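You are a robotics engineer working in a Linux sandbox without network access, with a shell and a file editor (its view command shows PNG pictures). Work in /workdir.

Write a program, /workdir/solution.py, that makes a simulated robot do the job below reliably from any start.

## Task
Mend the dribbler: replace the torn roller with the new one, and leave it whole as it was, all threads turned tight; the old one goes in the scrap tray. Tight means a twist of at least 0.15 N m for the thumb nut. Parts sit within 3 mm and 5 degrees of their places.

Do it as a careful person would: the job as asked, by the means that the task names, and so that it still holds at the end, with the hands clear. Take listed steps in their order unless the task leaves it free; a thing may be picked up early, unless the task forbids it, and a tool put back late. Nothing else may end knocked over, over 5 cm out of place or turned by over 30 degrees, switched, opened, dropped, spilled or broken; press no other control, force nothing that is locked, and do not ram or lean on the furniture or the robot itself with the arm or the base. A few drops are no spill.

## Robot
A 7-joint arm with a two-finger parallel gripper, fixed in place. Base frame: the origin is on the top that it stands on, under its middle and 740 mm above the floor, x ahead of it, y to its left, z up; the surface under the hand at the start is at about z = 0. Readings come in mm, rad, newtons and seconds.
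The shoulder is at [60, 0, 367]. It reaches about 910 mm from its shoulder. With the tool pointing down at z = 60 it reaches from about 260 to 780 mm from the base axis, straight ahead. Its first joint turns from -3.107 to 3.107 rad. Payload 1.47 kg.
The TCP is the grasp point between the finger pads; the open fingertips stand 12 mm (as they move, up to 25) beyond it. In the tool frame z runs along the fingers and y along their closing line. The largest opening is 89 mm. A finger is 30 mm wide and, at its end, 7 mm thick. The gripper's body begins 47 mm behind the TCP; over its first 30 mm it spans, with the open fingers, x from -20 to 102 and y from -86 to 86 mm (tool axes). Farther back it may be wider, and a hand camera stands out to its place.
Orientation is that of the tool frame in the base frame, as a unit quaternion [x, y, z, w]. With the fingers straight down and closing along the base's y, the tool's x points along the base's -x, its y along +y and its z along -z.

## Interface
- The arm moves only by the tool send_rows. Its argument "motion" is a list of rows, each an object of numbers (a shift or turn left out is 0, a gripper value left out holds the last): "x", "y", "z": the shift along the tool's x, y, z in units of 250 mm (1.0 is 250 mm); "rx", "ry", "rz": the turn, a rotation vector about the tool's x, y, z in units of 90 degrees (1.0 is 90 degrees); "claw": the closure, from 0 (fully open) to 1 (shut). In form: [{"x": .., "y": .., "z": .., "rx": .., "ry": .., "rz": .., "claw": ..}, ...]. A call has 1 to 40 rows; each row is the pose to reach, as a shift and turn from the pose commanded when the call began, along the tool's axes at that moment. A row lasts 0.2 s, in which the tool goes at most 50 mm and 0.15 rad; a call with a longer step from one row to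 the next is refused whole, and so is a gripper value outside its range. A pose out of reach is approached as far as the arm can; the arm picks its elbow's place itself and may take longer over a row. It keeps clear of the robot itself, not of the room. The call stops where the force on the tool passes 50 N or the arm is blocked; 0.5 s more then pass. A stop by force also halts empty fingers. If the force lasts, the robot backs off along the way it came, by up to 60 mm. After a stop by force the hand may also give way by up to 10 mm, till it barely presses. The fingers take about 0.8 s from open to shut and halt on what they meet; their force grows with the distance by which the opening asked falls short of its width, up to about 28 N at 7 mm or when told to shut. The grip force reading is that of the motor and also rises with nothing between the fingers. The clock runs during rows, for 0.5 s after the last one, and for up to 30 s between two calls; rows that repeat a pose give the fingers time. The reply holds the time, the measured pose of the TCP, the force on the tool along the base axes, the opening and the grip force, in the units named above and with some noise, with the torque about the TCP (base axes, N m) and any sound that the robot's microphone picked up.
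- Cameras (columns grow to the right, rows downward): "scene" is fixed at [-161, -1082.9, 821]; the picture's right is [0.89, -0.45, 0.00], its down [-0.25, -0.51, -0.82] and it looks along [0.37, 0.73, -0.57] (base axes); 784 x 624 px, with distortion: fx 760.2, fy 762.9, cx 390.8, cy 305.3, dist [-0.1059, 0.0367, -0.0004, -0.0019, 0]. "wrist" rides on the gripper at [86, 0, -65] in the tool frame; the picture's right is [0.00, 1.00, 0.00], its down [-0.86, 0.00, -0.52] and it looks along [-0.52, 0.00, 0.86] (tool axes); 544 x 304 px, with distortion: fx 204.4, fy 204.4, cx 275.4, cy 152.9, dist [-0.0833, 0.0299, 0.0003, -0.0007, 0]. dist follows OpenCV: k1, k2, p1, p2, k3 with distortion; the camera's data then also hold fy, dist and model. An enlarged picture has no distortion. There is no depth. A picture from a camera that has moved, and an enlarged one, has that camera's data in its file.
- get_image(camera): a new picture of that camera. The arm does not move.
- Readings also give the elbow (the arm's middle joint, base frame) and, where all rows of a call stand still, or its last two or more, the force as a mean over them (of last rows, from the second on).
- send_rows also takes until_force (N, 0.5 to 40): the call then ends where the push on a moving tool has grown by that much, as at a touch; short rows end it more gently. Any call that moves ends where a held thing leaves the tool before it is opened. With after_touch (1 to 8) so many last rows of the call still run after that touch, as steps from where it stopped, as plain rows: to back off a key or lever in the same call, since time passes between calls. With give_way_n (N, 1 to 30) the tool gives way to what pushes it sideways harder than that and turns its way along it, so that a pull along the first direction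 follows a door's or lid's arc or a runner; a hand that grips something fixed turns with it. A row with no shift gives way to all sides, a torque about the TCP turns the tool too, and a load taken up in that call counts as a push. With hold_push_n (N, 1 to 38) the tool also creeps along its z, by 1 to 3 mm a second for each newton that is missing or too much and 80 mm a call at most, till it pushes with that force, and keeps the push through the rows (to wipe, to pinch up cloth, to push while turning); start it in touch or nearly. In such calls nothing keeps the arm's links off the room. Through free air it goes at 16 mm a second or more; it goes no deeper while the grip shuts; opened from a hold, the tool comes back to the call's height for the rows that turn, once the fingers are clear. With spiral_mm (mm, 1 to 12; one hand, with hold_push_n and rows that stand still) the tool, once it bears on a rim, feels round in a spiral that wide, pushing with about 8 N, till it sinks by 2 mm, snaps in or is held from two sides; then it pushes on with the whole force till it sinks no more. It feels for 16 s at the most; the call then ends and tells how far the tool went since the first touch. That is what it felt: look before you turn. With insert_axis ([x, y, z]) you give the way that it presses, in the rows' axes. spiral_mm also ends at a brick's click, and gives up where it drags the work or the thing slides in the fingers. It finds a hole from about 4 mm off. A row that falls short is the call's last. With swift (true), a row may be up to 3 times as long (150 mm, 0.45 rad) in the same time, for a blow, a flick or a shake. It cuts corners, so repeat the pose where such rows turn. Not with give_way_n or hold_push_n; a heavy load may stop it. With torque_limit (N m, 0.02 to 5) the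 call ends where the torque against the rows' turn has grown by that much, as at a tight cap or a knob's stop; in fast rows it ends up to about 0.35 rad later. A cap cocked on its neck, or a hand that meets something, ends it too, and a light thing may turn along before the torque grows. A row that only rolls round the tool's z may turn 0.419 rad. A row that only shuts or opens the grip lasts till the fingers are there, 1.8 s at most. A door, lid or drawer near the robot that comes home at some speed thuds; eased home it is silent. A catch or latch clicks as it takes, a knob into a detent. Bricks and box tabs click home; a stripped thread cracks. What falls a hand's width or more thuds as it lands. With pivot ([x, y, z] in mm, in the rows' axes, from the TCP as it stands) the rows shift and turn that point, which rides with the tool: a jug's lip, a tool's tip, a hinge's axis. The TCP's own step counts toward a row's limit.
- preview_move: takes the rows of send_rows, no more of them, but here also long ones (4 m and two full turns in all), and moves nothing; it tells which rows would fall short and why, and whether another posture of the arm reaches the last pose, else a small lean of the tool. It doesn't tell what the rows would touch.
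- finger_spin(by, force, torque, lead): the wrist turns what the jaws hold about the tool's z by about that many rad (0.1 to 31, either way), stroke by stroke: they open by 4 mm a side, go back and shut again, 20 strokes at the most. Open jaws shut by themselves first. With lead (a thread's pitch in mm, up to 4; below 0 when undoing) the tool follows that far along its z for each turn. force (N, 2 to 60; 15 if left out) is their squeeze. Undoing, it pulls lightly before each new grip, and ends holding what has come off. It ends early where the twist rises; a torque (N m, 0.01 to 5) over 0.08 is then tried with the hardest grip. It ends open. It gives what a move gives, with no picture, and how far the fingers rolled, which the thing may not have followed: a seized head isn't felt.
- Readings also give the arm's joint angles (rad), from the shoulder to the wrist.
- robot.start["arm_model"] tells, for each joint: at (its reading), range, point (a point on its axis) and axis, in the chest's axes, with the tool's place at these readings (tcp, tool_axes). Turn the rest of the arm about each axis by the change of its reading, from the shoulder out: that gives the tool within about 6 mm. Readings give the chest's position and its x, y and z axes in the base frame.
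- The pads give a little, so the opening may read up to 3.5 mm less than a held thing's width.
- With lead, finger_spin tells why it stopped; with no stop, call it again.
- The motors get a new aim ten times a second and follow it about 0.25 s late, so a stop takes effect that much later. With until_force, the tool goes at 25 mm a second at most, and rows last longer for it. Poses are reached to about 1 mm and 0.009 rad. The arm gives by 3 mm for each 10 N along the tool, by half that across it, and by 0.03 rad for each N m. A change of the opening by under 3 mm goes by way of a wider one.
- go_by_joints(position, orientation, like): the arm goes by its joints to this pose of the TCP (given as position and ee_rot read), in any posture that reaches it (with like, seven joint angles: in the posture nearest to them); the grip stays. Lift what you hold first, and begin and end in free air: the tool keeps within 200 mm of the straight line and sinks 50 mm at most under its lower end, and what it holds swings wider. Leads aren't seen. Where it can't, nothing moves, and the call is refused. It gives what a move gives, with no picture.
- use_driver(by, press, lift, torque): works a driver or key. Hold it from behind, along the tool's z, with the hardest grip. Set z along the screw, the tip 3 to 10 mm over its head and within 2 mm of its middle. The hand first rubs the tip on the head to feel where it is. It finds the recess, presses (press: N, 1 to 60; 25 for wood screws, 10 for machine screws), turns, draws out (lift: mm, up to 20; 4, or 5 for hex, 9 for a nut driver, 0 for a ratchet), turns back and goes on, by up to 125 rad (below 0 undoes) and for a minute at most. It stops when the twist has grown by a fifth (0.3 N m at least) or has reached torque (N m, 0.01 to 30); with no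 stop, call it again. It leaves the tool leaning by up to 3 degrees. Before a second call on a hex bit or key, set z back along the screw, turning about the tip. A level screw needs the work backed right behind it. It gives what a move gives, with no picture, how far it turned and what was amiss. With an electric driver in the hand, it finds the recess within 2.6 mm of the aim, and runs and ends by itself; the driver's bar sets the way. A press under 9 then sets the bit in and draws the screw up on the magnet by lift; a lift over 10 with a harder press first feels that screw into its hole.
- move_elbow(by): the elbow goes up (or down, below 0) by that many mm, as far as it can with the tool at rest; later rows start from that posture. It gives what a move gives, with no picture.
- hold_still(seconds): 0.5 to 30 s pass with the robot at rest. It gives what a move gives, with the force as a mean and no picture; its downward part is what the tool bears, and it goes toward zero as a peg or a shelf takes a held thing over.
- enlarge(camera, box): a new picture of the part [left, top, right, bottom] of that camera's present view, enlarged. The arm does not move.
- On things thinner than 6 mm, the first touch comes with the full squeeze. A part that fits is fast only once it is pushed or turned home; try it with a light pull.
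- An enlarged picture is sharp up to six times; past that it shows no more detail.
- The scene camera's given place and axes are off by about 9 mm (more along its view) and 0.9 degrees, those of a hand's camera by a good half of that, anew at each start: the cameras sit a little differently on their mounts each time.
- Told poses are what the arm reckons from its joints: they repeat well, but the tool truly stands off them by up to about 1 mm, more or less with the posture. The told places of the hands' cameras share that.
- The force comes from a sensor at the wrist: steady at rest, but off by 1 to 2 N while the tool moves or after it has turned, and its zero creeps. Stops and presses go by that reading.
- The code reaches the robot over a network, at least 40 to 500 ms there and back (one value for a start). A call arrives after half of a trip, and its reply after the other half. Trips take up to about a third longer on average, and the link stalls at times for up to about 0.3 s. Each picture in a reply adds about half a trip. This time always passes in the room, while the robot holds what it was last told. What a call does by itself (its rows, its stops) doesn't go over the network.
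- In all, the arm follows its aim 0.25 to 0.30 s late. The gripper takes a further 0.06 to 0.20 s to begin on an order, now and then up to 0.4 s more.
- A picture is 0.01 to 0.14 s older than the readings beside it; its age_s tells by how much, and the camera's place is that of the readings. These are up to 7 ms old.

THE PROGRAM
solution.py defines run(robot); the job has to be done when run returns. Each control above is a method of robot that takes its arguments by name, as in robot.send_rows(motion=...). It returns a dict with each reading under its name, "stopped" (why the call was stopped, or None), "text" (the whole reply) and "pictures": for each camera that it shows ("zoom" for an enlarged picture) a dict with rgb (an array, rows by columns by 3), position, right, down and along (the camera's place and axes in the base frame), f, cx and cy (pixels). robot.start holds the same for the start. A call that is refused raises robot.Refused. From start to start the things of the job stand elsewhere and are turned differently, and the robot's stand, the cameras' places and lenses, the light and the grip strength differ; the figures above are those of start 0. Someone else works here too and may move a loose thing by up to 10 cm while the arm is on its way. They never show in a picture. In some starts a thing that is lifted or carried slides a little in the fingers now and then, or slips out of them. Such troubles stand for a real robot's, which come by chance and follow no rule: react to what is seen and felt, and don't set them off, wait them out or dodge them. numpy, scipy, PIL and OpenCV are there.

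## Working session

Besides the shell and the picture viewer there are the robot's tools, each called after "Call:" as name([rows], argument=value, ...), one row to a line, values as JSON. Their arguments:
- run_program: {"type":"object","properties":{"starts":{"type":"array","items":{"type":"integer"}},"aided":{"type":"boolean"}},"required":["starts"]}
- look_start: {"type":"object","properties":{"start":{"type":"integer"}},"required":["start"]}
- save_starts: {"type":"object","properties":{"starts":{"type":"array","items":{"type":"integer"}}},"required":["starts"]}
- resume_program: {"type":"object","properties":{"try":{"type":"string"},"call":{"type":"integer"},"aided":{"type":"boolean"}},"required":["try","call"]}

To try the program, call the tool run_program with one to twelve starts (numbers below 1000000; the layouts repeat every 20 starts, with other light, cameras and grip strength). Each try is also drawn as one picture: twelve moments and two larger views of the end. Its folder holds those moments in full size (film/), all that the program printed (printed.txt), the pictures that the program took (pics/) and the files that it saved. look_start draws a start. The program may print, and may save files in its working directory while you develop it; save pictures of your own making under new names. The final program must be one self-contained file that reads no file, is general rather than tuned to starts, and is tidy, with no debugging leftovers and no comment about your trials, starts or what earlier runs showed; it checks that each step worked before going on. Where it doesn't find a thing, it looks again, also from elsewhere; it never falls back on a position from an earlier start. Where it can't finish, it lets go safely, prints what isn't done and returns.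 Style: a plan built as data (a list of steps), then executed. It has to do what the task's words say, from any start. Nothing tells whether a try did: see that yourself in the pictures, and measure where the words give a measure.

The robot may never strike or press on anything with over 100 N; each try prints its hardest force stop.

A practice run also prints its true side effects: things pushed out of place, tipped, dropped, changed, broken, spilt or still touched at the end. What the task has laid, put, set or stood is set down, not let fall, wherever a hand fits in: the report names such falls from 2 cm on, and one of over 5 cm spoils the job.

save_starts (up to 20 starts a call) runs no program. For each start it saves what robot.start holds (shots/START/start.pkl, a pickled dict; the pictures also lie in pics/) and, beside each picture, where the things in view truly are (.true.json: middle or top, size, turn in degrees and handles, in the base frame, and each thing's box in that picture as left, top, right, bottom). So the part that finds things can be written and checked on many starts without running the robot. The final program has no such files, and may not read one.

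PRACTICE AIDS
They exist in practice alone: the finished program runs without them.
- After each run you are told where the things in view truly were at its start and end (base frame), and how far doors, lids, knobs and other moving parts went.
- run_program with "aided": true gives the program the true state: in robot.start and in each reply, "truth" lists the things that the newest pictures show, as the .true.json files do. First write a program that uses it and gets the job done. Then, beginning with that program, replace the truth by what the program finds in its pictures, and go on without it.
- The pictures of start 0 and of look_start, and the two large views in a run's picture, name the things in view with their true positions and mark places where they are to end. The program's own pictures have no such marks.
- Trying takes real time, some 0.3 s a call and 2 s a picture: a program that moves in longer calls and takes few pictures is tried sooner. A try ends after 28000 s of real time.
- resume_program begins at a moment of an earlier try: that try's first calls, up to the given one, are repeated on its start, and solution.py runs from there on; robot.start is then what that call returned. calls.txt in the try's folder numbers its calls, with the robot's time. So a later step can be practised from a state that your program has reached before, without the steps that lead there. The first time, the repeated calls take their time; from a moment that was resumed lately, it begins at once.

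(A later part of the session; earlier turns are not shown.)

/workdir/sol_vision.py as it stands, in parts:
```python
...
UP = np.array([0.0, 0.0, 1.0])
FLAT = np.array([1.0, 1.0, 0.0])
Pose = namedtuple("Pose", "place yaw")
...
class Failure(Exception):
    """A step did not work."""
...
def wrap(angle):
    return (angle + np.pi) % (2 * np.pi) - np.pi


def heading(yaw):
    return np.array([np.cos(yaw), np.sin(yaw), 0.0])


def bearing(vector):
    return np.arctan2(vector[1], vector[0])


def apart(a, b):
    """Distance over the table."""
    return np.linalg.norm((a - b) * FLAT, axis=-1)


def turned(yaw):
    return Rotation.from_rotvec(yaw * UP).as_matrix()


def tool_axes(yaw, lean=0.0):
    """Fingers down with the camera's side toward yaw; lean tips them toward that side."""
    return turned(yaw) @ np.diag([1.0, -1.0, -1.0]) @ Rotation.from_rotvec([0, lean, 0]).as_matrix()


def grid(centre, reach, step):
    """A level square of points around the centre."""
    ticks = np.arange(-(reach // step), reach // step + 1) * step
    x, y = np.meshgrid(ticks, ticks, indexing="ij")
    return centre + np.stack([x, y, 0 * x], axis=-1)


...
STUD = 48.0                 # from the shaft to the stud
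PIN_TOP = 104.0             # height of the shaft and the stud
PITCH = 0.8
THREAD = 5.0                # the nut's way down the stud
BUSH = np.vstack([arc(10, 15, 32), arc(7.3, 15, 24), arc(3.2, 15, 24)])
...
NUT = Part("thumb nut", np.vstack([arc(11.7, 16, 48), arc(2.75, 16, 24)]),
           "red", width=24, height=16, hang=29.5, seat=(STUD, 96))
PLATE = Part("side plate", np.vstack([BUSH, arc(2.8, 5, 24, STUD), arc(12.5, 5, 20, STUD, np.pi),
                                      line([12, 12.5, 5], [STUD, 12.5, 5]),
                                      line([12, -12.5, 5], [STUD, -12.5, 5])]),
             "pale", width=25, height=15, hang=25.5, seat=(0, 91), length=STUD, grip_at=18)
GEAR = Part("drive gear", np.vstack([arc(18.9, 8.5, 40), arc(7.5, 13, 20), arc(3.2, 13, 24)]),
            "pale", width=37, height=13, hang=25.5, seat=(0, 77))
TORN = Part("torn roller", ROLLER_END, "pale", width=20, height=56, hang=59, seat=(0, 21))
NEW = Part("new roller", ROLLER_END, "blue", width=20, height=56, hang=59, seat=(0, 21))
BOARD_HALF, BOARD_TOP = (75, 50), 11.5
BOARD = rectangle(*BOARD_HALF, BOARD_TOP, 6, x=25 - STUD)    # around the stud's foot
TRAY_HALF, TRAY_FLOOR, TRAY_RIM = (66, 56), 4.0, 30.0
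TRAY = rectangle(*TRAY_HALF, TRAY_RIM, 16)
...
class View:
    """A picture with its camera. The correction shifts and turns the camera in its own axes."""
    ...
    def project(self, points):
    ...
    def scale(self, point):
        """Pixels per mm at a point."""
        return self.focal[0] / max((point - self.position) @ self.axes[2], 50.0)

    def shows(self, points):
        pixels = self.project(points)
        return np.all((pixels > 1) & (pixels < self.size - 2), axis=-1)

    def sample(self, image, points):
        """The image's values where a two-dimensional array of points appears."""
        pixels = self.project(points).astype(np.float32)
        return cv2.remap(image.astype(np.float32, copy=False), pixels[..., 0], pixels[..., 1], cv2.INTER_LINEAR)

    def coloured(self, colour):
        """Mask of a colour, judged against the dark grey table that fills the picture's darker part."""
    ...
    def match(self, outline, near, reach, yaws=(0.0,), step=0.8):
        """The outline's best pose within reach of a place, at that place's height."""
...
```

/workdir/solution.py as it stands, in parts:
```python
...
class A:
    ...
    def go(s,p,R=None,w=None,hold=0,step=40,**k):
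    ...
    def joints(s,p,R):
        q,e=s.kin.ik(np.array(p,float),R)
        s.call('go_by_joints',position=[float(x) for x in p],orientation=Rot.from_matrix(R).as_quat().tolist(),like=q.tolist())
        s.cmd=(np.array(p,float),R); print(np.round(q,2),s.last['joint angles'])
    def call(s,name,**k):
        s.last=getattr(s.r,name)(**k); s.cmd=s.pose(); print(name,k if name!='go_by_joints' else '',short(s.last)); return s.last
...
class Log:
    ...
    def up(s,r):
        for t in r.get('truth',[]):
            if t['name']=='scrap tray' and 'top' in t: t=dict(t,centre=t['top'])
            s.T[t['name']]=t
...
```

```bash
cd /workdir; cat > sol_robot.py <<'E'


# ---------------------------------------------------------------- the arm

class Arm:
    """Moves the tool to poses given as position, yaw and lean, and watches what it holds."""

    FULL_OPENING = 88.9

    def __init__(self, robot):
        self.robot = robot
        self.model = {key: np.array(value) for key, value in robot.start["arm_model"].items()}
        self.chest = np.array(robot.start["chest position"]), np.array(robot.start["chest axes"]).T
        self.shoulder = (self.chest[0] + self.chest[1] @ self.model["point"][0]) * FLAT
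        self.held_width = None
        self.read(robot.start)

    def read(self, reply, aim=None):
        """Take in a reply. Without an aim, the commanded pose is the measured one."""
        self.position = np.array(reply["position"], float)
        self.axes = Rotation.from_quat(reply["ee_rot"]).as_matrix()
        self.joints = np.array(reply["joint angles"])
        self.opening = reply["grip_width"]
        self.aim = aim or (self.position, self.axes)
        if self.held_width and abs(self.opening - self.held_width) > 4:
            self.held_width = None
            raise Failure("the part slipped out of the fingers")

    @property
    def yaw(self):
        return bearing(self.aim[1][:, 1]) + np.pi / 2

    @property
    def lean(self):
        return np.arctan2(self.aim[1][:, 2] @ heading(self.yaw), -self.aim[1][2, 2])

    def outward(self, position):
        """The yaw that has the camera on the far side, with the wrist in mid range."""
        return bearing(position - self.shoulder)

    def radius(self, position):
        return apart(position, self.shoulder)

    def forward(self, joints):
        model = self.model
        axes = model["axis"] / np.linalg.norm(model["axis"], axis=1)[:, None]
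        turn, shift = np.eye(3), np.zeros(3)
        for step, point in zip(Rotation.from_rotvec(axes * (joints - model["at"])[:, None]).as_matrix(),
                               model["point"]):
            shift, turn = shift + turn @ (point - step @ point), turn @ step
        origin, chest = self.chest
        return origin + chest @ (turn @ model["tcp"] + shift), chest @ turn @ model["tool_axes"].T

    def posture(self, position, yaw, lean=0.0):
        """Joint angles with the elbow upright for a pose, and whether they reach it."""
        axes, (low, high) = tool_axes(yaw, lean), self.model["range"].T

        def miss(joints):
            at, facing = self.forward(joints)
            return np.r_[at - position, 200 * Rotation.from_matrix(facing @ axes.T).as_rotvec(), 3 * joints[2]]

        outward = self.outward(position)
        first = np.clip([outward, 0.3, 0, 1.7, 0, 1.2, wrap(outward - yaw)], low + 0.01, high - 0.01)
        result = least_squares(miss, first, bounds=(low, high))
        return result.x, np.linalg.norm(result.fun[:6]) < 1

    def swing(self, position, yaw, lean=0.0):
        """Go by the joints into the plain posture for a pose."""
        axes = tool_axes(yaw, lean)
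        self.read(self.robot.go_by_joints(position=position.tolist(),
                                          orientation=Rotation.from_matrix(axes).as_quat().tolist(),
                                          like=self.posture(position, yaw, lean)[0].tolist()))

    def send(self, poses, opening=None, **options):
        """Run through poses; tell whether a stop that the options ask for ended the call."""
        origin, axes = self.aim
        rows = []
        for position, facing in poses:
            shift = axes.T @ (position - origin) / 250
            turn = Rotation.from_matrix(axes.T @ facing).as_rotvec() / (np.pi / 2)
            rows.append(dict(zip(("x", "y", "z", "rx", "ry", "rz"), map(float, np.r_[shift, turn]))))
            if opening is not None:
                rows[-1]["claw"] = float(np.clip(1 - opening / self.FULL_OPENING, 0, 1))
        return self.send_rows(rows, poses[-1], **options)

    def send_rows(self, rows, end, **options):
        origin, axes = self.aim
        reply = self.robot.send_rows(motion=rows, **options)
        stop, short = reply["stopped"] or "", "out of reach" in reply["text"]
        if "as far along as the tool got" in reply["text"]:
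            way = (end[0] - origin) / max(np.linalg.norm(end[0] - origin), 1e-6)
            end = origin + way * (way @ (reply["position"] - origin)), axes
        elif stop or short or "hold_push_n" in options:
            end = None
        self.read(reply, end)
        if short:
            raise Failure("a pose is out of reach")
        if stop and not (options and ("asked" in stop or "hold_push_n" in options)):
            raise Failure(f"the arm was stopped: {stop}")
        return bool(stop)

    def move(self, position, yaw=None, lean=None, opening=None, step=40.0, **options):
        """Go in a straight line, turning the way round that keeps the wrist within its range."""
        origin, yaw_now, lean_now, turn = self.aim[0], self.yaw, self.lean, 0.0
        if yaw is not None:
            outward = self.outward(origin)
            twist = self.joints[6] + wrap(outward - yaw_now - self.joints[6])
            turn = wrap(self.outward(position) - outward) + twist - wrap(self.outward(position) - yaw)
        tip = 0.0 if lean is None else lean - lean_now
        count = int(np.ceil(max(np.linalg.norm(position - origin) / step, np.hypot(turn, tip) / 0.13, 1)))
        poses = [(origin + t * (position - origin), tool_axes(yaw_now + t * turn, lean_now + t * tip))
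                 for t in np.arange(1, count + 1) / count]
        size = 20 if abs(turn) > 2.5 else 40
        return any(self.send(poses[i:i + size], opening, **options) for i in range(0, count, size))

    def shift(self, way, **options):
        return self.move(self.aim[0] + way, **options)

    def to_height(self, z, **options):
        return self.move(self.aim[0] * FLAT + z * UP, **options)

    def feel_to(self, z, force):
        """Go slowly to a height; tell whether something was touched on the way."""
        return self.to_height(z, step=4, until_force=force)

    def roll(self, angle, step=0.41, **options):
        """Roll about the fingers' axis; above zero is the way that tightens."""
        count = max(int(np.ceil(abs(angle) / step)), 1)
        rows = [{"rz": float(angle * (i + 1) / count / (np.pi / 2))} for i in range(count)]
        return self.send_rows(rows, (self.aim[0], self.aim[1] @ turned(angle)), **options)

    def wind_to(self, wrist):
        self.roll(wrist - self.joints[6])

    def open(self, width):
        self.held_width = None
        self.send([self.aim], width)

    def grip(self, width):
        self.send([self.aim], 0)
        if abs(self.opening - width) > 2.5:
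            raise Failure(f"the fingers closed to {self.opening:.0f} mm instead of {width:.0f} mm")
        self.held_width = width


# ---------------------------------------------------------------- the cameras

class Eyes:
    def __init__(self, robot, arm):
        self.robot, self.arm = robot, arm
        self.lenses = robot.start["pictures"]
        self.start = arm.position, arm.axes
        self.corrections = {"wrist": np.zeros(6), "scene": np.zeros(6)}

    def look(self, camera="wrist"):
        return View(self.robot.get_image(camera=camera)["pictures"][camera], self.corrections[camera])

    def zoom(self, point, radius, camera="wrist"):
        """An enlarged picture of what lies within a radius of a point."""
        wide = View(self.lenses[camera], self.corrections[camera])
        if camera == "wrist":
            point = self.start[0] + self.start[1] @ self.arm.axes.T @ (point - self.arm.position)
        half = wide.size / wide.size[1] * np.clip(radius * wide.scale(point), wide.size[1] / 12, wide.size[1] / 2)
        centre = np.clip(wide.project(point), half, wide.size - half)
        box = [int(round(edge)) for edge in (*(centre - half), *(centre + half))]
        return View(self.robot.enlarge(camera=camera, box=box)["pictures"]["zoom"], self.corrections[camera])

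    def calibrate(self, pictures, dribbler):
        """Fit the wrist camera's mount and the dribbler's pose to pictures of the nut and the bush."""
        def marks(x):
            return np.array([[*x[6:8], 0]]) + [STUD * heading(x[8]) + (NUT.seat[1] + NUT.height) * UP,
                                               (PLATE.seat[1] + PLATE.height) * UP]

        def misses(x):
            out = [0.2 * x[:6] / [4, 4, 8, 0.008, 0.008, 0.008]]
            for picture, index, pixel in seen:
                view, mark = View(picture, x[:6]), marks(x)[index]
                out.append((view.project(mark) - pixel) / view.scale(mark))
            return np.concatenate(out)

        x = np.r_[self.corrections["wrist"], dribbler.place[:2], dribbler.yaw]
        for reach in (14, 5):
            seen = []
            for picture in pictures:
                view = View(picture, x[:6])
                for index, (outline, top) in enumerate(((NUT.outline, NUT.height), (BUSH, PLATE.height))):
                    found = view.match(outline, marks(x)[index] - top * UP, reach)
                    if found.score > 0.35:
                        seen.append((picture, index, view.project(found.place + top * UP)))
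            x = least_squares(misses, x, loss="soft_l1", f_scale=0.3, x_scale=[1, 1, 1, .005, .005, .005, 1, 1, .02]).x
        agreeing = np.sum(np.linalg.norm(misses(x)[6:].reshape(-1, 2), axis=1) < 0.8)
        if agreeing < 2 * len(pictures) - len(pictures) // 3:
            raise Failure("the views of the dribbler do not agree")
        self.corrections["wrist"] = x[:6]
        return Pose(np.r_[x[6:8], 0.0], x[8])


# ---------------------------------------------------------------- room on the table

class Table:
    """Heights of what stands around the dribbler, on a grid."""

    CELL, REACH = 4.0, 480.0
    SLOPE = 1.8             # unknown things are taken to rise from their edges like the leaflet

    def __init__(self, views, dribbler):
        self.points = grid(dribbler.place, self.REACH, self.CELL)
        board = Pose(dribbler.place + 25 * heading(dribbler.yaw), dribbler.yaw)
        self.seen, busy = np.zeros((2, *self.points.shape[:2]), bool)
        for view in views:
            shown = view.shows(self.points)
            rgb = cv2.GaussianBlur(view.sample(view.picture["rgb"], self.points), (0, 0), 0.8) + 10
            level, warmth = rgb.max(axis=2), np.log(rgb[..., 0] / rgb[..., 2])
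            near = shown & (apart(self.points, dribbler.place) < 230)
            bare = near & (level < np.median(level[near]))
            other = (abs(warmth - np.median(warmth[bare])) > 0.17) | (level > 2 * np.median(level[bare]))
            loose = view.sample(view.coloured("red") | view.coloured("blue"), self.points) > 0.3
            busy |= shown & other & ~ndimage.binary_dilation(loose, iterations=3)
            self.seen |= shown
        busy &= ~self.inside(board, np.add(BOARD_HALF, 20))
        busy = ndimage.binary_opening(busy, iterations=1)
        busy = ndimage.binary_fill_holes(busy | ndimage.binary_closing(busy, iterations=6))
        self.fixed = np.minimum(self.SLOPE * self.CELL * ndimage.distance_transform_edt(busy), 280)
        for pose, half, height in ((board, BOARD_HALF, BOARD_TOP + 5),
                                   (board, (44, 20), NUT.seat[1] + NUT.height),
                                   (Pose(np.array([0.0, 43, 0]), 0.0), (142, 177), 102)):    # the robot's stand
            self.fixed = np.maximum(self.fixed, height * self.inside(pose, half))

    def inside(self, pose, half):
        return np.all(abs((self.points - pose.place) @ turned(pose.yaw))[..., :2] < half, axis=-1)

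    def heights(self, tray, parts):
        """The map with the tray and the loose parts in it."""
        heights = np.maximum(self.fixed, TRAY_RIM * self.inside(tray, TRAY_HALF)) if tray else self.fixed
        for part, pose in parts.items():
            middle = Pose(pose.place + part.length / 2 * heading(pose.yaw), pose.yaw)
            covered = self.inside(middle, ((part.width + part.length) / 2, part.width / 2))
            heights = np.maximum(heights, (pose.place[2] + part.height) * covered)
        return heights

    def distances(self, blocked):
        return self.CELL * ndimage.distance_transform_edt(~blocked)

    def hand_room(self, heights, position, yaws, opening):
        """For each yaw, how far the upright hand at a position stays from everything."""
        gap = opening / 2
        layers = ((-25, -15, 15, gap + 8), (0, -15, 15, gap + 20), (20, -20, 20, gap + 42),
                  (47, -40, 40, gap + 42), (47, 0, 105, 28), (95, -85, 105, 60))
        room = np.full(len(yaws), np.inf)
        for over, back, front, side in layers:
            free = self.distances(heights > max(position[2] + over - 3, 3))
            x, y = np.meshgrid(np.linspace(back, front, 12), np.linspace(-side, side, 12))
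            body = np.c_[x.ravel(), y.ravel(), 0 * x.ravel()]
            for i, yaw in enumerate(yaws):
                cells = (position + body @ turned(yaw).T - self.points[0, 0])[:, :2] / self.CELL
                gaps = ndimage.map_coordinates(free, cells.T, order=1, mode="nearest")
                room[i] = min(room[i], gaps.min() - 20 * np.mean(gaps < 1))
        return room
E
cat > sol_job.py <<'E'


# ---------------------------------------------------------------- the job

SURVEY = 400.0              # the TCP's height for wide views, well over the leaflet
CLEAR = 130.0               # what travels stays this high, over the dribbler
SEEN = 0.5                  # least agreement of an outline with a picture
TIGHT = 0.2                 # N m to reach on the nut, safely over the 0.15 asked
ALL_ROUND = np.radians(np.arange(0, 360, 6))

Hold = namedtuple("Hold", "part offset turn")     # the held part's foot in the tool frame; its yaw less the tool's


class Job:
    def __init__(self, robot):
        self.arm = Arm(robot)
        self.eyes = Eyes(robot, self.arm)
        self.overviews = []
        self.dribbler = self.table = self.tray = self.hold = None
        self.loose = {}                             # parts off the dribbler, where they were last known
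        self.mounted = {NUT, PLATE, GEAR, TORN}

    # ---- places

    def seat(self, part):
        along, height = part.seat
        return Pose(self.dribbler.place + along * heading(self.dribbler.yaw) + height * UP, self.dribbler.yaw)

    def middle(self):
        return self.dribbler.place + STUD / 2 * heading(self.dribbler.yaw)

    def along(self, pose):
        """Of the two tool yaws along a pose's direction, the one that suits the wrist."""
        return pose.yaw + np.pi * (np.cos(pose.yaw - self.arm.outward(pose.place)) < 0)

    def heights(self, without=None):
        return self.table.heights(self.tray, {p: pose for p, pose in self.loose.items() if p is not without})

    def free_spot(self, part):
        """A bare place near the dribbler with room for the hand."""
        table, heights = self.table, self.heights(part)
        low, tall = table.distances((heights > 3) | ~table.seen), table.distances(heights > 70)
        radius = self.arm.radius(table.points)
        merit = np.minimum(np.minimum(low / 70, tall / 120), 1) - apart(table.points, self.middle()) / 2000
        merit[(radius < 290) | (radius > 600) | (low < 45)] = -np.inf
        if np.isinf(merit.max()):
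            raise Failure("there is no free place on the table")
        return table.points.reshape(-1, 3)[merit.argmax()]

    def roomiest_yaw(self, part, position):
        outward = self.arm.outward(position)
        twists = np.arange(-2.4, 2.41, 0.15)
        room = self.table.hand_room(self.heights(part), position, outward + twists, part.width + 16)
        return outward + twists[np.argmax(np.minimum(room, 25) - 3 * abs(twists))]

    def lean_for(self, position, yaw):
        """The least lean that reaches a position and the air over it."""
        beyond = position + 12 * heading(self.arm.outward(position))
        for lean in (0.0, 0.25, 0.5, 0.75):
            if all(self.arm.posture(beyond + rise * UP, yaw, lean)[1] for rise in (0, CLEAR)):
                return lean
        raise Failure("the part is out of reach")

    # ---- moving about

    def travel(self, position, yaw, lean=0.0, opening=None):
        """Go over everything to above a position."""
        arm = self.arm
        height = CLEAR + (self.hold.part.hang if self.hold else 25)
        if arm.aim[0][2] < height - 1:
            arm.to_height(height)
        arm.move(position * FLAT + max(height, position[2]) * UP, yaw, lean, opening)

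    def view_from_above(self, place, height, twist=0.0):
        """Bring the wrist camera high over a place, as far as the arm easily reaches."""
        arm, outward = self.arm, self.arm.outward(place)
        radius = np.clip(arm.radius(place), 260, 600)
        self.travel(arm.shoulder + radius * heading(outward) + height * UP, outward + twist,
                    np.clip((arm.radius(place) - radius) / 400, 0, 0.5))
        return self.eyes.look()

    # ---- finding things

    def find_dribbler(self):
        arm = self.arm
        arm.to_height(SURVEY)
        for camera, twist in (("scene", None), ("wrist", None), ("wrist", 0.0), ("scene", None),
                              ("wrist", 1.6), ("wrist", -1.6)):
            if twist is not None:
                arm.swing(arm.aim[0], arm.outward(arm.position) + twist)
            view = self.eyes.look(camera)
            for guess in view.spot(BOARD, "red", 108, arm.shoulder, 750, 5, ALL_ROUND, 8):
                board = guess.place + BOARD[None, :, :3] * [0.8, 0.8, 1] @ turned(guess.yaw).T
                if guess.score < 0.4 or view.sample(view.coloured("red"), board).mean() > 0.3:
                    continue
                self.dribbler = self.confirm_dribbler(guess.place, camera)
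                if self.dribbler:
                    return
        raise Failure("the dribbler is not in sight")

    def confirm_dribbler(self, stud, camera):
        """The dribbler's pose, if a close picture shows the nut there and the bush beside it."""
        view = self.eyes.zoom(stud + 105 * UP, 75, camera)
        nut = view.match(NUT.outline, stud * FLAT + NUT.seat[1] * UP, 20)
        places = grid(nut.place * FLAT + PLATE.seat[1] * UP, STUD + 5, 0.8)
        places = places[abs(apart(places, nut.place) - STUD) < 5]
        for bush in view.guesses(BUSH, places, [0.0], 0.45 * view.scale(nut.place), 1):
            if min(nut.score, bush.score) > 0.35 and nut.score + bush.score > 0.85:
                return Pose(bush.place * FLAT, bearing(nut.place - bush.place))
        return None

    def measure_dribbler(self):
        """View the dribbler from all sides, which also shows how the wrist camera truly sits."""
        arm, eyes = self.arm, self.eyes
        arm.to_height(SURVEY)
        arm.swing(self.middle() + SURVEY * UP, arm.outward(self.middle()))
        self.overviews = [eyes.look()]
        guesses = self.overviews[0].spot(BOARD, "red", 108, self.seat(NUT).place * FLAT, 70, 3,
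                                         self.dribbler.yaw + np.radians(np.arange(-24, 25, 4)))
        seen = guesses and self.confirm_dribbler(guesses[0].place, "wrist")
        if not seen:
            raise Failure("the dribbler is not under the hand")
        self.dribbler = seen
        middle, outward = self.middle(), arm.outward(self.middle())
        arm.move(middle + SURVEY * UP, outward, 0.5)
        self.overviews.append(eyes.look())
        pictures = []
        for height, twist, radius in ((260, 0, 58), (170, 1.7, 46), (170, 0, 46), (170, -1.7, 46)):
            arm.move(middle + height * UP - 10 * heading(outward + twist), outward + twist, 0.0, opening=50)
            pictures.append(eyes.zoom(self.middle() + 108 * UP, radius).picture)
            if len(pictures) in (1, 4):
                self.dribbler = eyes.calibrate(pictures, self.dribbler)

    def survey(self):
        """Map the table, and find the tray and the new roller before anything is undone."""
        views = [View(view.picture, self.eyes.corrections["wrist"]) for view in self.overviews]
        self.table = Table(views, self.dribbler)
        self.tray = self.search(self.tray_in, "scrap tray", self.middle(), views)
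        self.loose[NEW] = self.search(lambda view, camera: self.part_in(view, camera, NEW, self.middle(), 480),
                                      NEW.name, self.middle(), [])

    def search(self, finder, name, around, views):
        """Try a finder on the given views, then on new ones from several places."""
        def more():
            for view in views:
                yield view, "wrist"
            yield self.view_from_above(around, 300), "wrist"
            yield self.eyes.look("scene"), "scene"
            for twist in (1.7, -1.7):
                yield self.view_from_above(around, SURVEY, twist), "wrist"
                yield self.eyes.look("scene"), "scene"

        for view, camera in more():
            found = finder(view, camera)
            if found:
                return Pose(found.place, found.yaw)
        raise Failure(f"the {name} is not in sight")

    def tray_in(self, view, camera):
        for guess in view.spot(TRAY, "red", 10, self.middle(), 480, 5, ALL_ROUND[:30], 3):
            floor = guess.place + grid(10 * UP, 40, 8) @ turned(guess.yaw).T
            if guess.score > 0.35 and view.sample(view.coloured("red"), floor).mean() > 0.6:
                return view.match(TRAY, guess.place, 6, guess.yaw + np.radians([-4, 0, 4]), step=2)
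        return None

    def part_in(self, view, camera, part, around, reach):
        """Pick likely places of a standing part from a wide view and check each in a close one."""
        yaws = ALL_ROUND[::2] if part.length else [0.0]
        for guess in view.spot(part.outline, part.colour, part.height, around * FLAT, reach, 2, yaws, 8):
            found = self.sight(part, guess, 12, camera)
            if found and not (part is TORN and NEW in self.loose and apart(found.place, self.loose[NEW].place) < 15):
                return found
        return None

    def sight(self, part, pose, reach, camera="wrist"):
        """The part's pose in a close picture, if it stands within reach of the given one."""
        middle = pose.place + part.length / 2 * heading(pose.yaw) + part.height * UP
        view = self.eyes.zoom(middle, (part.width + part.length) / 2 + reach + 4, camera)
        yaws = pose.yaw + np.radians(np.arange(-12, 13, 3) if part.length else [0])
        found = view.match(part.outline, pose.place, reach, yaws)
        return found if found.score > (SEEN if part is not GEAR else 0.8 * SEEN) else None

    # ---- taking and leaving parts

    def grip_pose(self, part, pose):
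        """Position, yaw and lean of the tool for gripping a part at a pose."""
        position = pose.place + part.grip_at * heading(pose.yaw) + part.hang * UP
        if part in self.mounted or part.length:
            yaw = self.along(pose)
            return position, yaw, 0.0
        yaw = self.roomiest_yaw(part, position)
        if self.lean_for(position, self.arm.outward(position)) == 0:
            return position, yaw, 0.0
        yaw = self.arm.outward(position)
        lean = self.lean_for(position, yaw)
        pads = position - 16 * UP
        return pads - 16 * tool_axes(yaw, lean)[:, 2], yaw, lean

    def approach(self, part):
        """Come down to just over a loose part, following it by sight; returns its pose."""
        for _ in range(4):
            pose = self.loose[part]
            position, yaw, lean = self.grip_pose(part, pose)
            self.travel(position, yaw, lean, part.width + 16)
            found = self.sight(part, pose, 25)
            if found and apart(found.place, pose.place) < 10:
                position += found.place - pose.place
                self.arm.move(position * FLAT + (pose.place[2] + part.height + 45) * UP, yaw + found.yaw - pose.yaw)
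                close = self.sight(part, found, 6)
                if close:
                    self.loose[part] = Pose(close.place, close.yaw)
                    return position + close.place - found.place, yaw + close.yaw - pose.yaw
                found = None
            self.loose[part] = Pose(found.place, found.yaw) if found else self.search(
                lambda view, camera: self.part_in(view, camera, part, pose.place, 260), part.name, pose.place, [])
        raise Failure(f"the {part.name} does not stay in place")

    def take(self, part):
        """Grip a part, on the dribbler or off it, and lift it clear."""
        arm = self.arm
        if self.hold and self.hold.part is part:
            return
        if part in self.mounted:
            pose = self.seat(part)
            position, yaw, _ = self.grip_pose(part, pose)
            self.travel(position, yaw, 0.0, part.width + 16)
            arm.to_height(pose.place[2] + part.height + 32)
        else:
            position, yaw = self.approach(part)
            pose = self.loose[part]
            arm.move(position * FLAT + arm.aim[0][2] * UP, yaw)
        if arm.feel_to(position[2], 8) and arm.position[2] > position[2] + 3:
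            raise Failure(f"the fingers met something on their way down to the {part.name}")
        arm.grip(part.width)
        if part in self.loose:
            pose = self.sight(part, pose, 4) or pose
        self.lift(part, pose)

    def lift(self, part, pose):
        arm = self.arm
        self.hold = Hold(part, arm.axes.T @ (pose.place - arm.position), pose.yaw - arm.yaw)
        if part in self.mounted:
            if arm.to_height(PIN_TOP + 4 + part.hang, step=5, until_force=15):
                self.hold = None
                raise Failure(f"the {part.name} does not come off")
            self.mounted.remove(part)
        self.loose.pop(part, None)
        arm.to_height(CLEAR + part.hang)

    def tool_for(self, pose):
        """Where the tool, turned as it is now, has the held part's foot at a place."""
        return pose - self.arm.aim[1] @ self.hold.offset

    def set_down(self, place, yaw):
        """Stand the held part on what is at a place, and let go."""
        arm, part = self.arm, self.hold.part
        self.travel(place - tool_axes(yaw, arm.lean) @ self.hold.offset, yaw, arm.lean)
        level = self.tool_for(place)[2]
        arm.to_height(level + (35 if place[2] else 16))
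        if not arm.feel_to(level - 8, 4) or arm.position[2] > level + 12:
            raise Failure(f"the {part.name} did not come to rest at the expected height")
        self.loose[part] = Pose(place, arm.yaw + self.hold.turn)
        self.hold = None
        arm.open(part.width + 16)
        arm.to_height(place[2] + part.height + 50)

    def park(self, part):
        """Take a part and stand it on a free place."""
        self.take(part)
        spot, lean = self.free_spot(part), self.arm.lean
        if part.length:
            yaw = self.along(Pose(spot, self.dribbler.yaw))
            spot = spot - part.length / 2 * heading(yaw + self.hold.turn)
        else:
            yaw = self.arm.outward(spot) if lean > 0.1 else self.roomiest_yaw(part, spot + part.hang * UP)
        self.set_down(spot, yaw)
        found = self.sight(part, self.loose[part], 10)
        if not found:
            raise Failure(f"the {part.name} is not standing where it was put")
        self.loose[part] = Pose(found.place, found.yaw)

    def in_tray(self, place):
        return np.all(abs((place - self.tray.place) @ turned(self.tray.yaw))[:2] < np.subtract(TRAY_HALF, 10))

    def scrap(self, part):
        """Stand a part in the tray."""
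        arm = self.arm
        self.take(part)
        self.tray = self.search(self.tray_in, "scrap tray", self.tray.place, [])
        outward = arm.outward(self.tray.place)
        radius = arm.radius(self.tray.place)
        spot = self.tray.place + np.clip(np.clip(radius, 240, 660) - radius, -28, 28) * heading(outward)
        self.set_down(spot + TRAY_FLOOR * UP, outward)
        self.tray = self.search(self.tray_in, "scrap tray", self.tray.place, [])
        if not self.in_tray(spot):
            self.loose[part] = self.search(lambda view, camera: self.part_in(view, camera, part, spot, 200),
                                           part.name, spot, [])
            if not self.in_tray(self.loose[part].place):
                raise Failure(f"the {part.name} is not in the tray")

    # ---- fitting parts

    def bring(self, part, yaw=None):
        """Hold a part over its seat, square in the fingers."""
        arm, seat = self.arm, self.seat(part)
        for attempt in range(4):
            self.take(part)
            if arm.lean < 0.1:
                hand = seat.yaw - self.hold.turn if part.length else self.along(seat) if yaw is None else yaw
                self.travel(seat.place - tool_axes(hand) @ self.hold.offset, hand)
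                expected = Pose(arm.position + arm.axes @ self.hold.offset, arm.yaw + self.hold.turn)
                found = self.sight(part, expected, 8)
                if found and (apart(found.place, expected.place) < 1.5 or attempt == 3):
                    return
            self.park(part)
        raise Failure(f"the {part.name} does not stay square in the fingers")

    def lower_on_pin(self, part, foot, force):
        """Lower the held part over its pin until its foot is at a height, feeling for the bore if need be."""
        arm = self.arm
        level = self.tool_for(foot * UP)[2]
        arm.to_height(self.tool_for((PIN_TOP + 7) * UP)[2])
        arm.feel_to(level - 5, force)
        for _ in range(2):
            if arm.position[2] > level + 3:
                arm.send([arm.aim] * 3, hold_push_n=8, spiral_mm=4)
                arm.feel_to(level - 5, force)
        if abs(arm.position[2] - level) > 3.5:
            raise Failure(f"the {part.name} does not go home")

    def fit(self, part):
        """Put a part on its seat and push it home."""
        if part not in self.mounted:
            self.bring(part)
            self.lower_on_pin(part, part.seat[1], 8)
            self.hold = None
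            self.mounted.add(part)
            self.arm.open(part.width + 16)
        self.arm.to_height(CLEAR + 25)

    # ---- the thread

    def comes_free(self):
        """Try the gripped nut with a light pull."""
        arm = self.arm
        height = arm.aim[0][2]
        arm.to_height(height + 3)
        if arm.position[2] > height + 1.8:
            return True
        arm.to_height(height)
        return False

    def unscrew(self):
        arm, seat = self.arm, self.seat(NUT)
        if NUT not in self.mounted:
            return
        self.travel(seat.place, arm.outward(seat.place) - 2.3, 0.0, NUT.width + 12)
        arm.wind_to(2.3)
        level = seat.place[2] + NUT.hang
        if arm.feel_to(level, 8) and arm.position[2] > level + 3:
            raise Failure("the fingers met something on their way down to the nut")
        for stroke in range(14):
            arm.grip(NUT.width)
            arm.shift(UP)
            arm.roll(-4.6)
            risen = min((stroke + 1) * PITCH * 4.6 / (2 * np.pi), THREAD + 0.5)
            arm.move(seat.place + (NUT.hang + risen) * UP)
            if self.comes_free():
                self.lift(NUT, Pose(seat.place * FLAT + (arm.position[2] - NUT.hang) * UP, arm.yaw))
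                return
            arm.open(NUT.width + 10)
            arm.wind_to(2.3)
        raise Failure("the nut does not come off")

    def start_nut(self):
        """Set the nut on the stud and turn it until the thread holds it."""
        arm, seat = self.arm, self.seat(NUT)
        self.bring(NUT, arm.outward(seat.place) + 2.2)
        self.lower_on_pin(NUT, seat.place[2] + THREAD, 5)
        for _ in range(3):
            arm.to_height(arm.position[2] - 1.5)
            arm.roll(2.2 - arm.joints[6], torque_limit=0.1)
            arm.to_height(arm.position[2])
            if not self.comes_free():
                self.hold = None
                self.mounted.add(NUT)
                arm.open(NUT.width + 10)
                return
            arm.wind_to(-2.2)
            arm.feel_to(arm.position[2] - 8, 5)
        raise Failure("the thread does not take the nut")

    def regrip_nut(self, risen, wrist):
        arm, seat = self.arm, self.seat(NUT)
        if apart(arm.position, seat.place) > 5 or arm.position[2] > CLEAR + 10:
            self.travel(seat.place, arm.outward(seat.place) - wrist, 0.0, NUT.width + 12)
        arm.wind_to(wrist)
        arm.move(seat.place + (NUT.hang + risen) * UP, lean=0.0, step=10)
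        arm.grip(NUT.width)

    def run_down_nut(self):
        """Turn the nut stroke by stroke until it bears on the plate."""
        arm = self.arm
        for stroke in range(14):
            self.regrip_nut(max(THREAD - 0.56 * (stroke + 1), 0), -2.2)
            arm.shift(-0.6 * UP)
            seated = arm.roll(4.4, torque_limit=0.1)
            arm.open(NUT.width + 10)
            if seated:
                return
        raise Failure("the nut does not come down on the plate")

    def tighten_nut(self):
        arm = self.arm
        for torque in (TIGHT, TIGHT, 0.9 * TIGHT):
            self.regrip_nut(0, -0.8)
            tight = arm.roll(1.6, step=0.05, torque_limit=torque)
            arm.open(NUT.width + 10)
            if tight:
                return
        raise Failure("the twist on the nut does not rise far enough")

    def inspect(self):
        """Draw the hand clear and see that the nut and the plate are down in their places."""
        arm = self.arm
        self.travel(self.middle() + 170 * UP, arm.outward(self.middle()), 0.0, 50)
        for part in (NUT, PLATE):
            seat = self.seat(part)
            view = self.eyes.zoom(seat.place + part.height * UP, 24)
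            found = view.match(BUSH if part is PLATE else part.outline, seat.place, 8)
            if found.score < 0.8 * SEEN or apart(found.place, seat.place) > 1.5:
                raise Failure(f"the {part.name} is not down in its place")
        arm.to_height(CLEAR + 130)

    # ---- trouble

    def recover(self):
        """Come back to a safe state: over everything, with a free part held or with open fingers."""
        arm = self.arm
        if self.hold and not arm.held_width:
            part, self.hold = self.hold.part, None
            if part not in self.mounted:
                self.loose[part] = Pose(arm.position * FLAT, arm.yaw)
        if not self.hold:
            arm.open(max(arm.opening, 20) + 12)
        height = CLEAR + (self.hold.part.hang if self.hold else 25)
        if arm.position[2] < height:
            arm.to_height(height, step=15)

    def give_up(self):
        if self.hold:
            spot = self.free_spot(self.hold.part)
            self.set_down(spot, self.arm.outward(spot))
        self.arm.to_height(max(self.arm.position[2], CLEAR + 130))


PLAN = [
    ("find the dribbler", Job.find_dribbler),
    ("measure the dribbler", Job.measure_dribbler),
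    ("find the tray and the new roller", Job.survey),
    ("unscrew the thumb nut", Job.unscrew),
    ("lay the thumb nut aside", Job.park, NUT),
    ("lay the side plate aside", Job.park, PLATE),
    ("lay the drive gear aside", Job.park, GEAR),
    ("put the torn roller in the scrap tray", Job.scrap, TORN),
    ("fit the new roller", Job.fit, NEW),
    ("fit the drive gear", Job.fit, GEAR),
    ("fit the side plate", Job.fit, PLATE),
    ("start the thumb nut on its thread", Job.start_nut),
    ("run the thumb nut down", Job.run_down_nut),
    ("tighten the thumb nut", Job.tighten_nut),
    ("check the dribbler with the hand clear", Job.inspect),
]
TRIES = 4


def attempt(robot, title, action, *arguments):
    """Run an action and tell whether it worked."""
    try:
        action(*arguments)
    except (Failure, robot.Refused) as trouble:
        print(f"{title}: {trouble}")
        return False
    return True


def run(robot):
    job = Job(robot)
    for index, (title, action, *arguments) in enumerate(PLAN):
        for _ in range(TRIES):
            if attempt(robot, title, action, job, *arguments):
                break
            attempt(robot, "draw back", job.recover) or attempt(robot, "draw back", job.recover)
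        else:
            attempt(robot, "let go", job.give_up)
            print("Not done: " + "; ".join(step[0] for step in PLAN[index:]))
            return
    print("The dribbler is mended and the torn roller is in the scrap tray.")
E
cat > devlog.py <<'E'


# ---- development logging (not part of the final program)
import json, sys, traceback
class Log:
    def __init__(s,robot): s.robot=robot; s.start=robot.start; s.Refused=robot.Refused; s.f=open('log.jsonl','w'); s.n=0; s.last=robot.start
    def __getattr__(s,name):
        def f(**k):
            st=[x.name for x in traceback.extract_stack() if x.name not in('run','attempt','f','send','send_rows','_run','<lambda>','more','move')]
            tag='.'.join(st[st.index('run0')+1:] if 'run0' in st else st[-4:])
            r=getattr(s.robot,name)(**k); s.n+=1
            if 'position' in r: s.last=r
            pic=None
            for c,p in r.get('pictures',{}).items():
                pic=f'p{s.n:03d}_{tag}'
                cv2.imwrite(pic+'.png',p['rgb'][:,:,::-1])
                json.dump(dict(cam={a:(b.tolist() if hasattr(b,'tolist') else b) for a,b in p.items() if a!='rgb'},camera=k.get('camera'),truth=r.get('truth'),pos=s.last['position'],q=s.last['ee_rot'],w=s.last['grip_width'],fix=JOB[0].eyes.corrections['wrist'].tolist()),open(pic+'.json','w'))
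            s.f.write(json.dumps(dict(n=s.n,call=name,tag=tag,pic=pic,opt={a:b for a,b in k.items() if a!='motion'},**{a:r.get(a) for a in ('time','position','ee_rot','grip_width','gripper_force','contact_force','wrist_torque','joint angles','stopped','truth')},heard=[l for l in r['text'].split('\n') if 'heard' in l or 'sound' in l]))+'\n'); s.f.flush()
            return r
        return f
JOB=[]
_init=Job.__init__
def _i(s,r): JOB.append(s); _init(s,r)
Job.__init__=_i
_match=View.match
def _m(s,outline,near,reach,*a,**k):
    r=_match(s,outline,near,reach,*a,**k)
    open('match.txt','a').write(f"{JOB[0].arm.robot.n} {len(outline)} near {np.round(near,1)} d {np.round((r.place-near)[:2],1)} yaw {np.degrees(r.yaw):.1f} q {r.score:.2f}\n"); return r
View.match=_m
_run=run
def run0(robot): _run(robot)
def run(robot):
    L=Log(robot)
    try: run0(L)
    except Exception: print(traceback.format_exc()[-900:])
    print('t',L.last['time'],'calls',L.n)
E
cat > mk.sh <<'E'
cat sol_vision.py sol_robot.py sol_job.py > final.py
if [ "$1" = final ]; then cp final.py solution.py; else cat final.py devlog.py > solution.py; fi
python3 -c "import solution"; wc -l final.py
E
sh mk.sh
```

```text
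985 final.py
```

```bash
cd /workdir; python3 - <<'E'
import re
s=open('sol_robot.py').read()
s=s.replace('''    @property
    def lean(self):
        return np.arctan2(self.aim[1][:, 2] @ heading(self.yaw), -self.aim[1][2, 2])

''','')
s=s.replace("        self.held_width = None\n        self.read(robot.start)","        self.held_width = None\n        self.lean = 0.0\n        self.read(robot.start)")
s=s.replace('''    def swing(self, position, yaw, lean=0.0):
        """Go by the joints into the plain posture for a pose."""
        axes = tool_axes(yaw, lean)
        self.read(self.robot.go_by_joints(position=position.tolist(),
                                          orientation=Rotation.from_matrix(axes).as_quat().tolist(),
                                          like=self.posture(position, yaw, lean)[0].tolist()))
''','''    def swing(self, position, yaw):
        """Go by the joints into the plain posture for an upright pose."""
        axes = tool_axes(yaw)
        reply = self.robot.go_by_joints(position=position.tolist(),
                                        orientation=Rotation.from_matrix(axes).as_quat().tolist(),
                                        like=self.posture(position, yaw)[0].tolist())
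        self.lean = 0.0
        self.read(reply, None if reply["stopped"] else (position, axes))
''')
s=s.replace("        size = 20 if abs(turn)","        self.lean += tip\n        size = 20 if abs(turn)")
open('sol_robot.py','w').write(s)
s=open('sol_job.py').read()
a=s.index("    def grip_pose(");b=s.index("    def lift(")
s=s[:a]+'''    def grip_turn(self, part, pose):
        """Yaw and lean of the tool for gripping a loose part."""
        position = pose.place + part.hang * UP
        outward = self.arm.outward(position)
        if part.length:
            return self.along(pose), 0.0
        lean = self.lean_for(position, outward)
        return (outward if lean else self.roomiest_yaw(part, position)), lean

    def approach(self, part):
        """Come down to just over a loose part, following it by sight; returns where to grip it."""
        arm = self.arm
        for _ in range(4):
            pose = self.loose[part]
            yaw, lean = self.grip_turn(part, pose)
            self.travel(grip_position(part, pose, yaw, lean), yaw, lean, part.width + 16)
            for reach in (25, 6):
                found = self.sight(part, self.loose[part], reach)
                if not found or apart(found.place, pose.place) > 12:
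                    break
                self.loose[part] = Pose(found.place, found.yaw)
                position = grip_position(part, found, yaw + found.yaw - pose.yaw, lean)
                arm.move(position * FLAT + (pose.place[2] + part.height + 42) * UP, yaw + found.yaw - pose.yaw)
            else:
                return position
            self.loose[part] = Pose(found.place, found.yaw) if found else self.search(
                lambda view, camera: self.part_in(view, camera, part, pose.place, 260), part.name, pose.place, [])
        raise Failure(f"the {part.name} does not stay in place")

    def take(self, part):
        """Grip a part, on the dribbler or off it, and lift it clear."""
        arm = self.arm
        if self.hold and self.hold.part is part:
            return
        if part in self.mounted:
            pose = self.seat(part)
            position = grip_position(part, pose, pose.yaw, 0.0)
            self.travel(position, self.along(pose), 0.0, part.width + 16)
            arm.to_height(pose.place[2] + part.height + 32)
        else:
            position = self.approach(part)
            pose = self.loose[part]
        if arm.feel_to(position[2], 8) and arm.position[2] > position[2] + 3:
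            raise Failure(f"the fingers met something on their way down to the {part.name}")
        arm.grip(part.width)
        if part in self.loose:
            pose = self.sight(part, pose, 4) or pose
        self.lift(part, pose)

'''+s[b:]
s=s.replace('''class Job:
    def __init__''','''def grip_position(part, pose, yaw, lean):
    """The TCP's place that has the middle of the pads on a part."""
    pads = pose.place + part.grip_at * heading(pose.yaw) + (part.hang - PADS) * UP
    return pads - PADS * tool_axes(yaw, lean)[:, 2]


class Job:
    def __init__''')
s=s.replace("SEEN = 0.5 ","PADS = 16.0                 # from the TCP to the middle of the closed pads\nSEEN = 0.5 ")
s=s.replace("def tool_for(self, pose):","def tool_for(self, place):").replace("return pose - self.arm.aim[1] @ self.hold.offset","return place - self.arm.aim[1] @ self.hold.offset")
open('sol_job.py','w').write(s)
E
sh mk.sh
```

```text
987 final.py
```

Call:
run_program(starts=[0,9,16,19], aided=true)

```text
start 0: the program ran to its end; ended at 464 s after 322 calls; force stops 0; side effects: none; picture: runs/013_start0/film.png
truly, at the start (base frame, mm): new roller middle [286.0, -412.0, 28.0], turned -154.0 degrees; drive gear middle [270.0, -275.0, 84.0], turned -90.0 degrees; side plate middle [270.0, -299.0, 98.0], turned -90.0 degrees; thumb nut middle [270.0, -323.0, 104.0], turned -90.0 degrees; torn roller middle [270.0, -275.0, 49.0], turned -90.0 degrees; scrap tray top [276.0, -35.0, 4.0], turned -102.0 degrees
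truly, at the end (base frame, mm): new roller middle [270.0, -275.0, 49.0], turned -165.0 degrees; drive gear middle [270.0, -275.0, 84.0], turned -90.0 degrees; side plate middle [270.0, -299.0, 98.0], turned -90.0 degrees; thumb nut middle [270.0, -323.0, 104.0], turned 94.0 degrees; torn roller middle [297.0, -37.0, 32.0], turned -9.0 degrees; scrap tray top [275.0, -35.0, 4.0], turned -102.0 degrees; leaflet middle [505.0, -308.0, 133.0], turned -92.0 degrees; scrap tray middle [275.0, -35.0, 15.0], turned -102.0 degrees
The dribbler is mended and the torn roller is in the scrap tray.
t 463.8 calls 322

start 9: the program ran to its end; ended at 485 s after 343 calls; force stops 0; side effects: none; picture: runs/013_start9/film.png
truly, at the start (base frame, mm): new roller middle [739.0, -339.0, 28.0], turned 19.0 degrees; drive gear middle [527.0, -145.0, 84.0], turned -45.0 degrees; side plate middle [544.0, -162.0, 98.0], turned -45.0 degrees; thumb nut middle [561.0, -179.0, 104.0], turned -45.0 degrees; torn roller middle [527.0, -145.0, 49.0], turned -45.0 degrees; scrap tray top [315.0, -52.0, 4.0], turned -63.0 degrees; scrap tray middle [315.0, -52.0, 15.0], turned -63.0 degrees
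truly, at the end (base frame, mm): new roller middle [526.0, -145.0, 49.0], turned 2.0 degrees; drive gear middle [527.0, -145.0, 84.0], turned -45.0 degrees; side plate middle [544.0, -162.0, 98.0], turned -45.0 degrees; thumb nut middle [561.0, -179.0, 104.0], turned 124.0 degrees; torn roller middle [316.0, -51.0, 32.0], turned -11.0 degrees; scrap tray top [315.0, -52.0, 4.0], turned -63.0 degrees; leaflet middle [703.0, 51.0, 133.0], turned -35.0 degrees; scrap tray middle [315.0, -52.0, 15.0], turned -63.0 degrees
The dribbler is mended and the torn roller is in the scrap tray.
t 485.2 calls 343

start 16: the program ran to its end; ended at 764 s after 495 calls; force stops 0; side effects: none; picture: runs/013_start16/film.png
truly, at the start (base frame, mm): new roller middle [648.0, -145.0, 28.0], turned -27.0 degrees; drive gear middle [456.0, -145.0, 84.0], turned -45.0 degrees; side plate middle [473.0, -162.0, 98.0], turned -45.0 degrees; thumb nut middle [490.0, -179.0, 104.0], turned -45.0 degrees; torn roller middle [456.0, -145.0, 49.0], turned -45.0 degrees; scrap tray top [404.0, 1.0, 4.0], turned -21.0 degrees; leaflet middle [587.0, 115.0, 133.0], turned -47.0 degrees; scrap tray middle [404.0, 1.0, 15.0], turned -21.0 degrees
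truly, at the end (base frame, mm): new roller middle [456.0, -145.0, 49.0], turned -58.0 degrees; drive gear middle [457.0, -145.0, 84.0], turned -45.0 degrees; side plate middle [474.0, -162.0, 98.0], turned -45.0 degrees; thumb nut middle [490.0, -179.0, 104.0], turned 138.0 degrees; torn roller middle [404.0, 0.0, 32.0], turned -1.0 degrees; scrap tray top [404.0, 1.0, 4.0], turned -21.0 degrees; scrap tray middle [404.0, 1.0, 15.0], turned -21.0 degrees; leaflet middle [587.0, 115.0, 133.0], turned -47.0 degrees
start the thumb nut on its thread: the thread does not take the nut
start the thumb nut on its thread: the thread does not take the nut
The dribbler is mended and the torn roller is in the scrap tray.
t 764.0 calls 495

start 19: the program ran to its end; ended at 479 s after 356 calls; force stops 0; side effects: none; picture: runs/013_start19/film.png
truly, at the start (base frame, mm): new roller middle [432.0, 123.0, 28.0], turned -147.0 degrees; drive gear middle [491.0, 251.0, 84.0], turned -135.0 degrees; side plate middle [474.0, 234.0, 98.0], turned -135.0 degrees; thumb nut middle [457.0, 217.0, 104.0], turned -135.0 degrees; torn roller middle [491.0, 251.0, 49.0], turned -135.0 degrees; scrap tray top [602.0, 379.0, 4.0], turned -172.0 degrees; leaflet middle [645.0, 105.0, 133.0], turned -128.0 degrees
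truly, at the end (base frame, mm): new roller middle [491.0, 252.0, 49.0], turned -22.0 degrees; drive gear middle [492.0, 251.0, 84.0], turned -136.0 degrees; side plate middle [475.0, 234.0, 98.0], turned -135.0 degrees; thumb nut middle [457.0, 217.0, 104.0], turned -12.0 degrees; torn roller middle [599.0, 379.0, 32.0], turned -145.0 degrees; scrap tray top [603.0, 380.0, 4.0], turned -172.0 degrees; leaflet middle [645.0, 105.0, 133.0], turned -128.0 degrees; scrap tray middle [603.0, 380.0, 15.0], turned -172.0 degrees
start the thumb nut on its thread: the part slipped out of the fingers
The dribbler is mended and the torn roller is in the scrap tray.
t 479.2 calls 356
```

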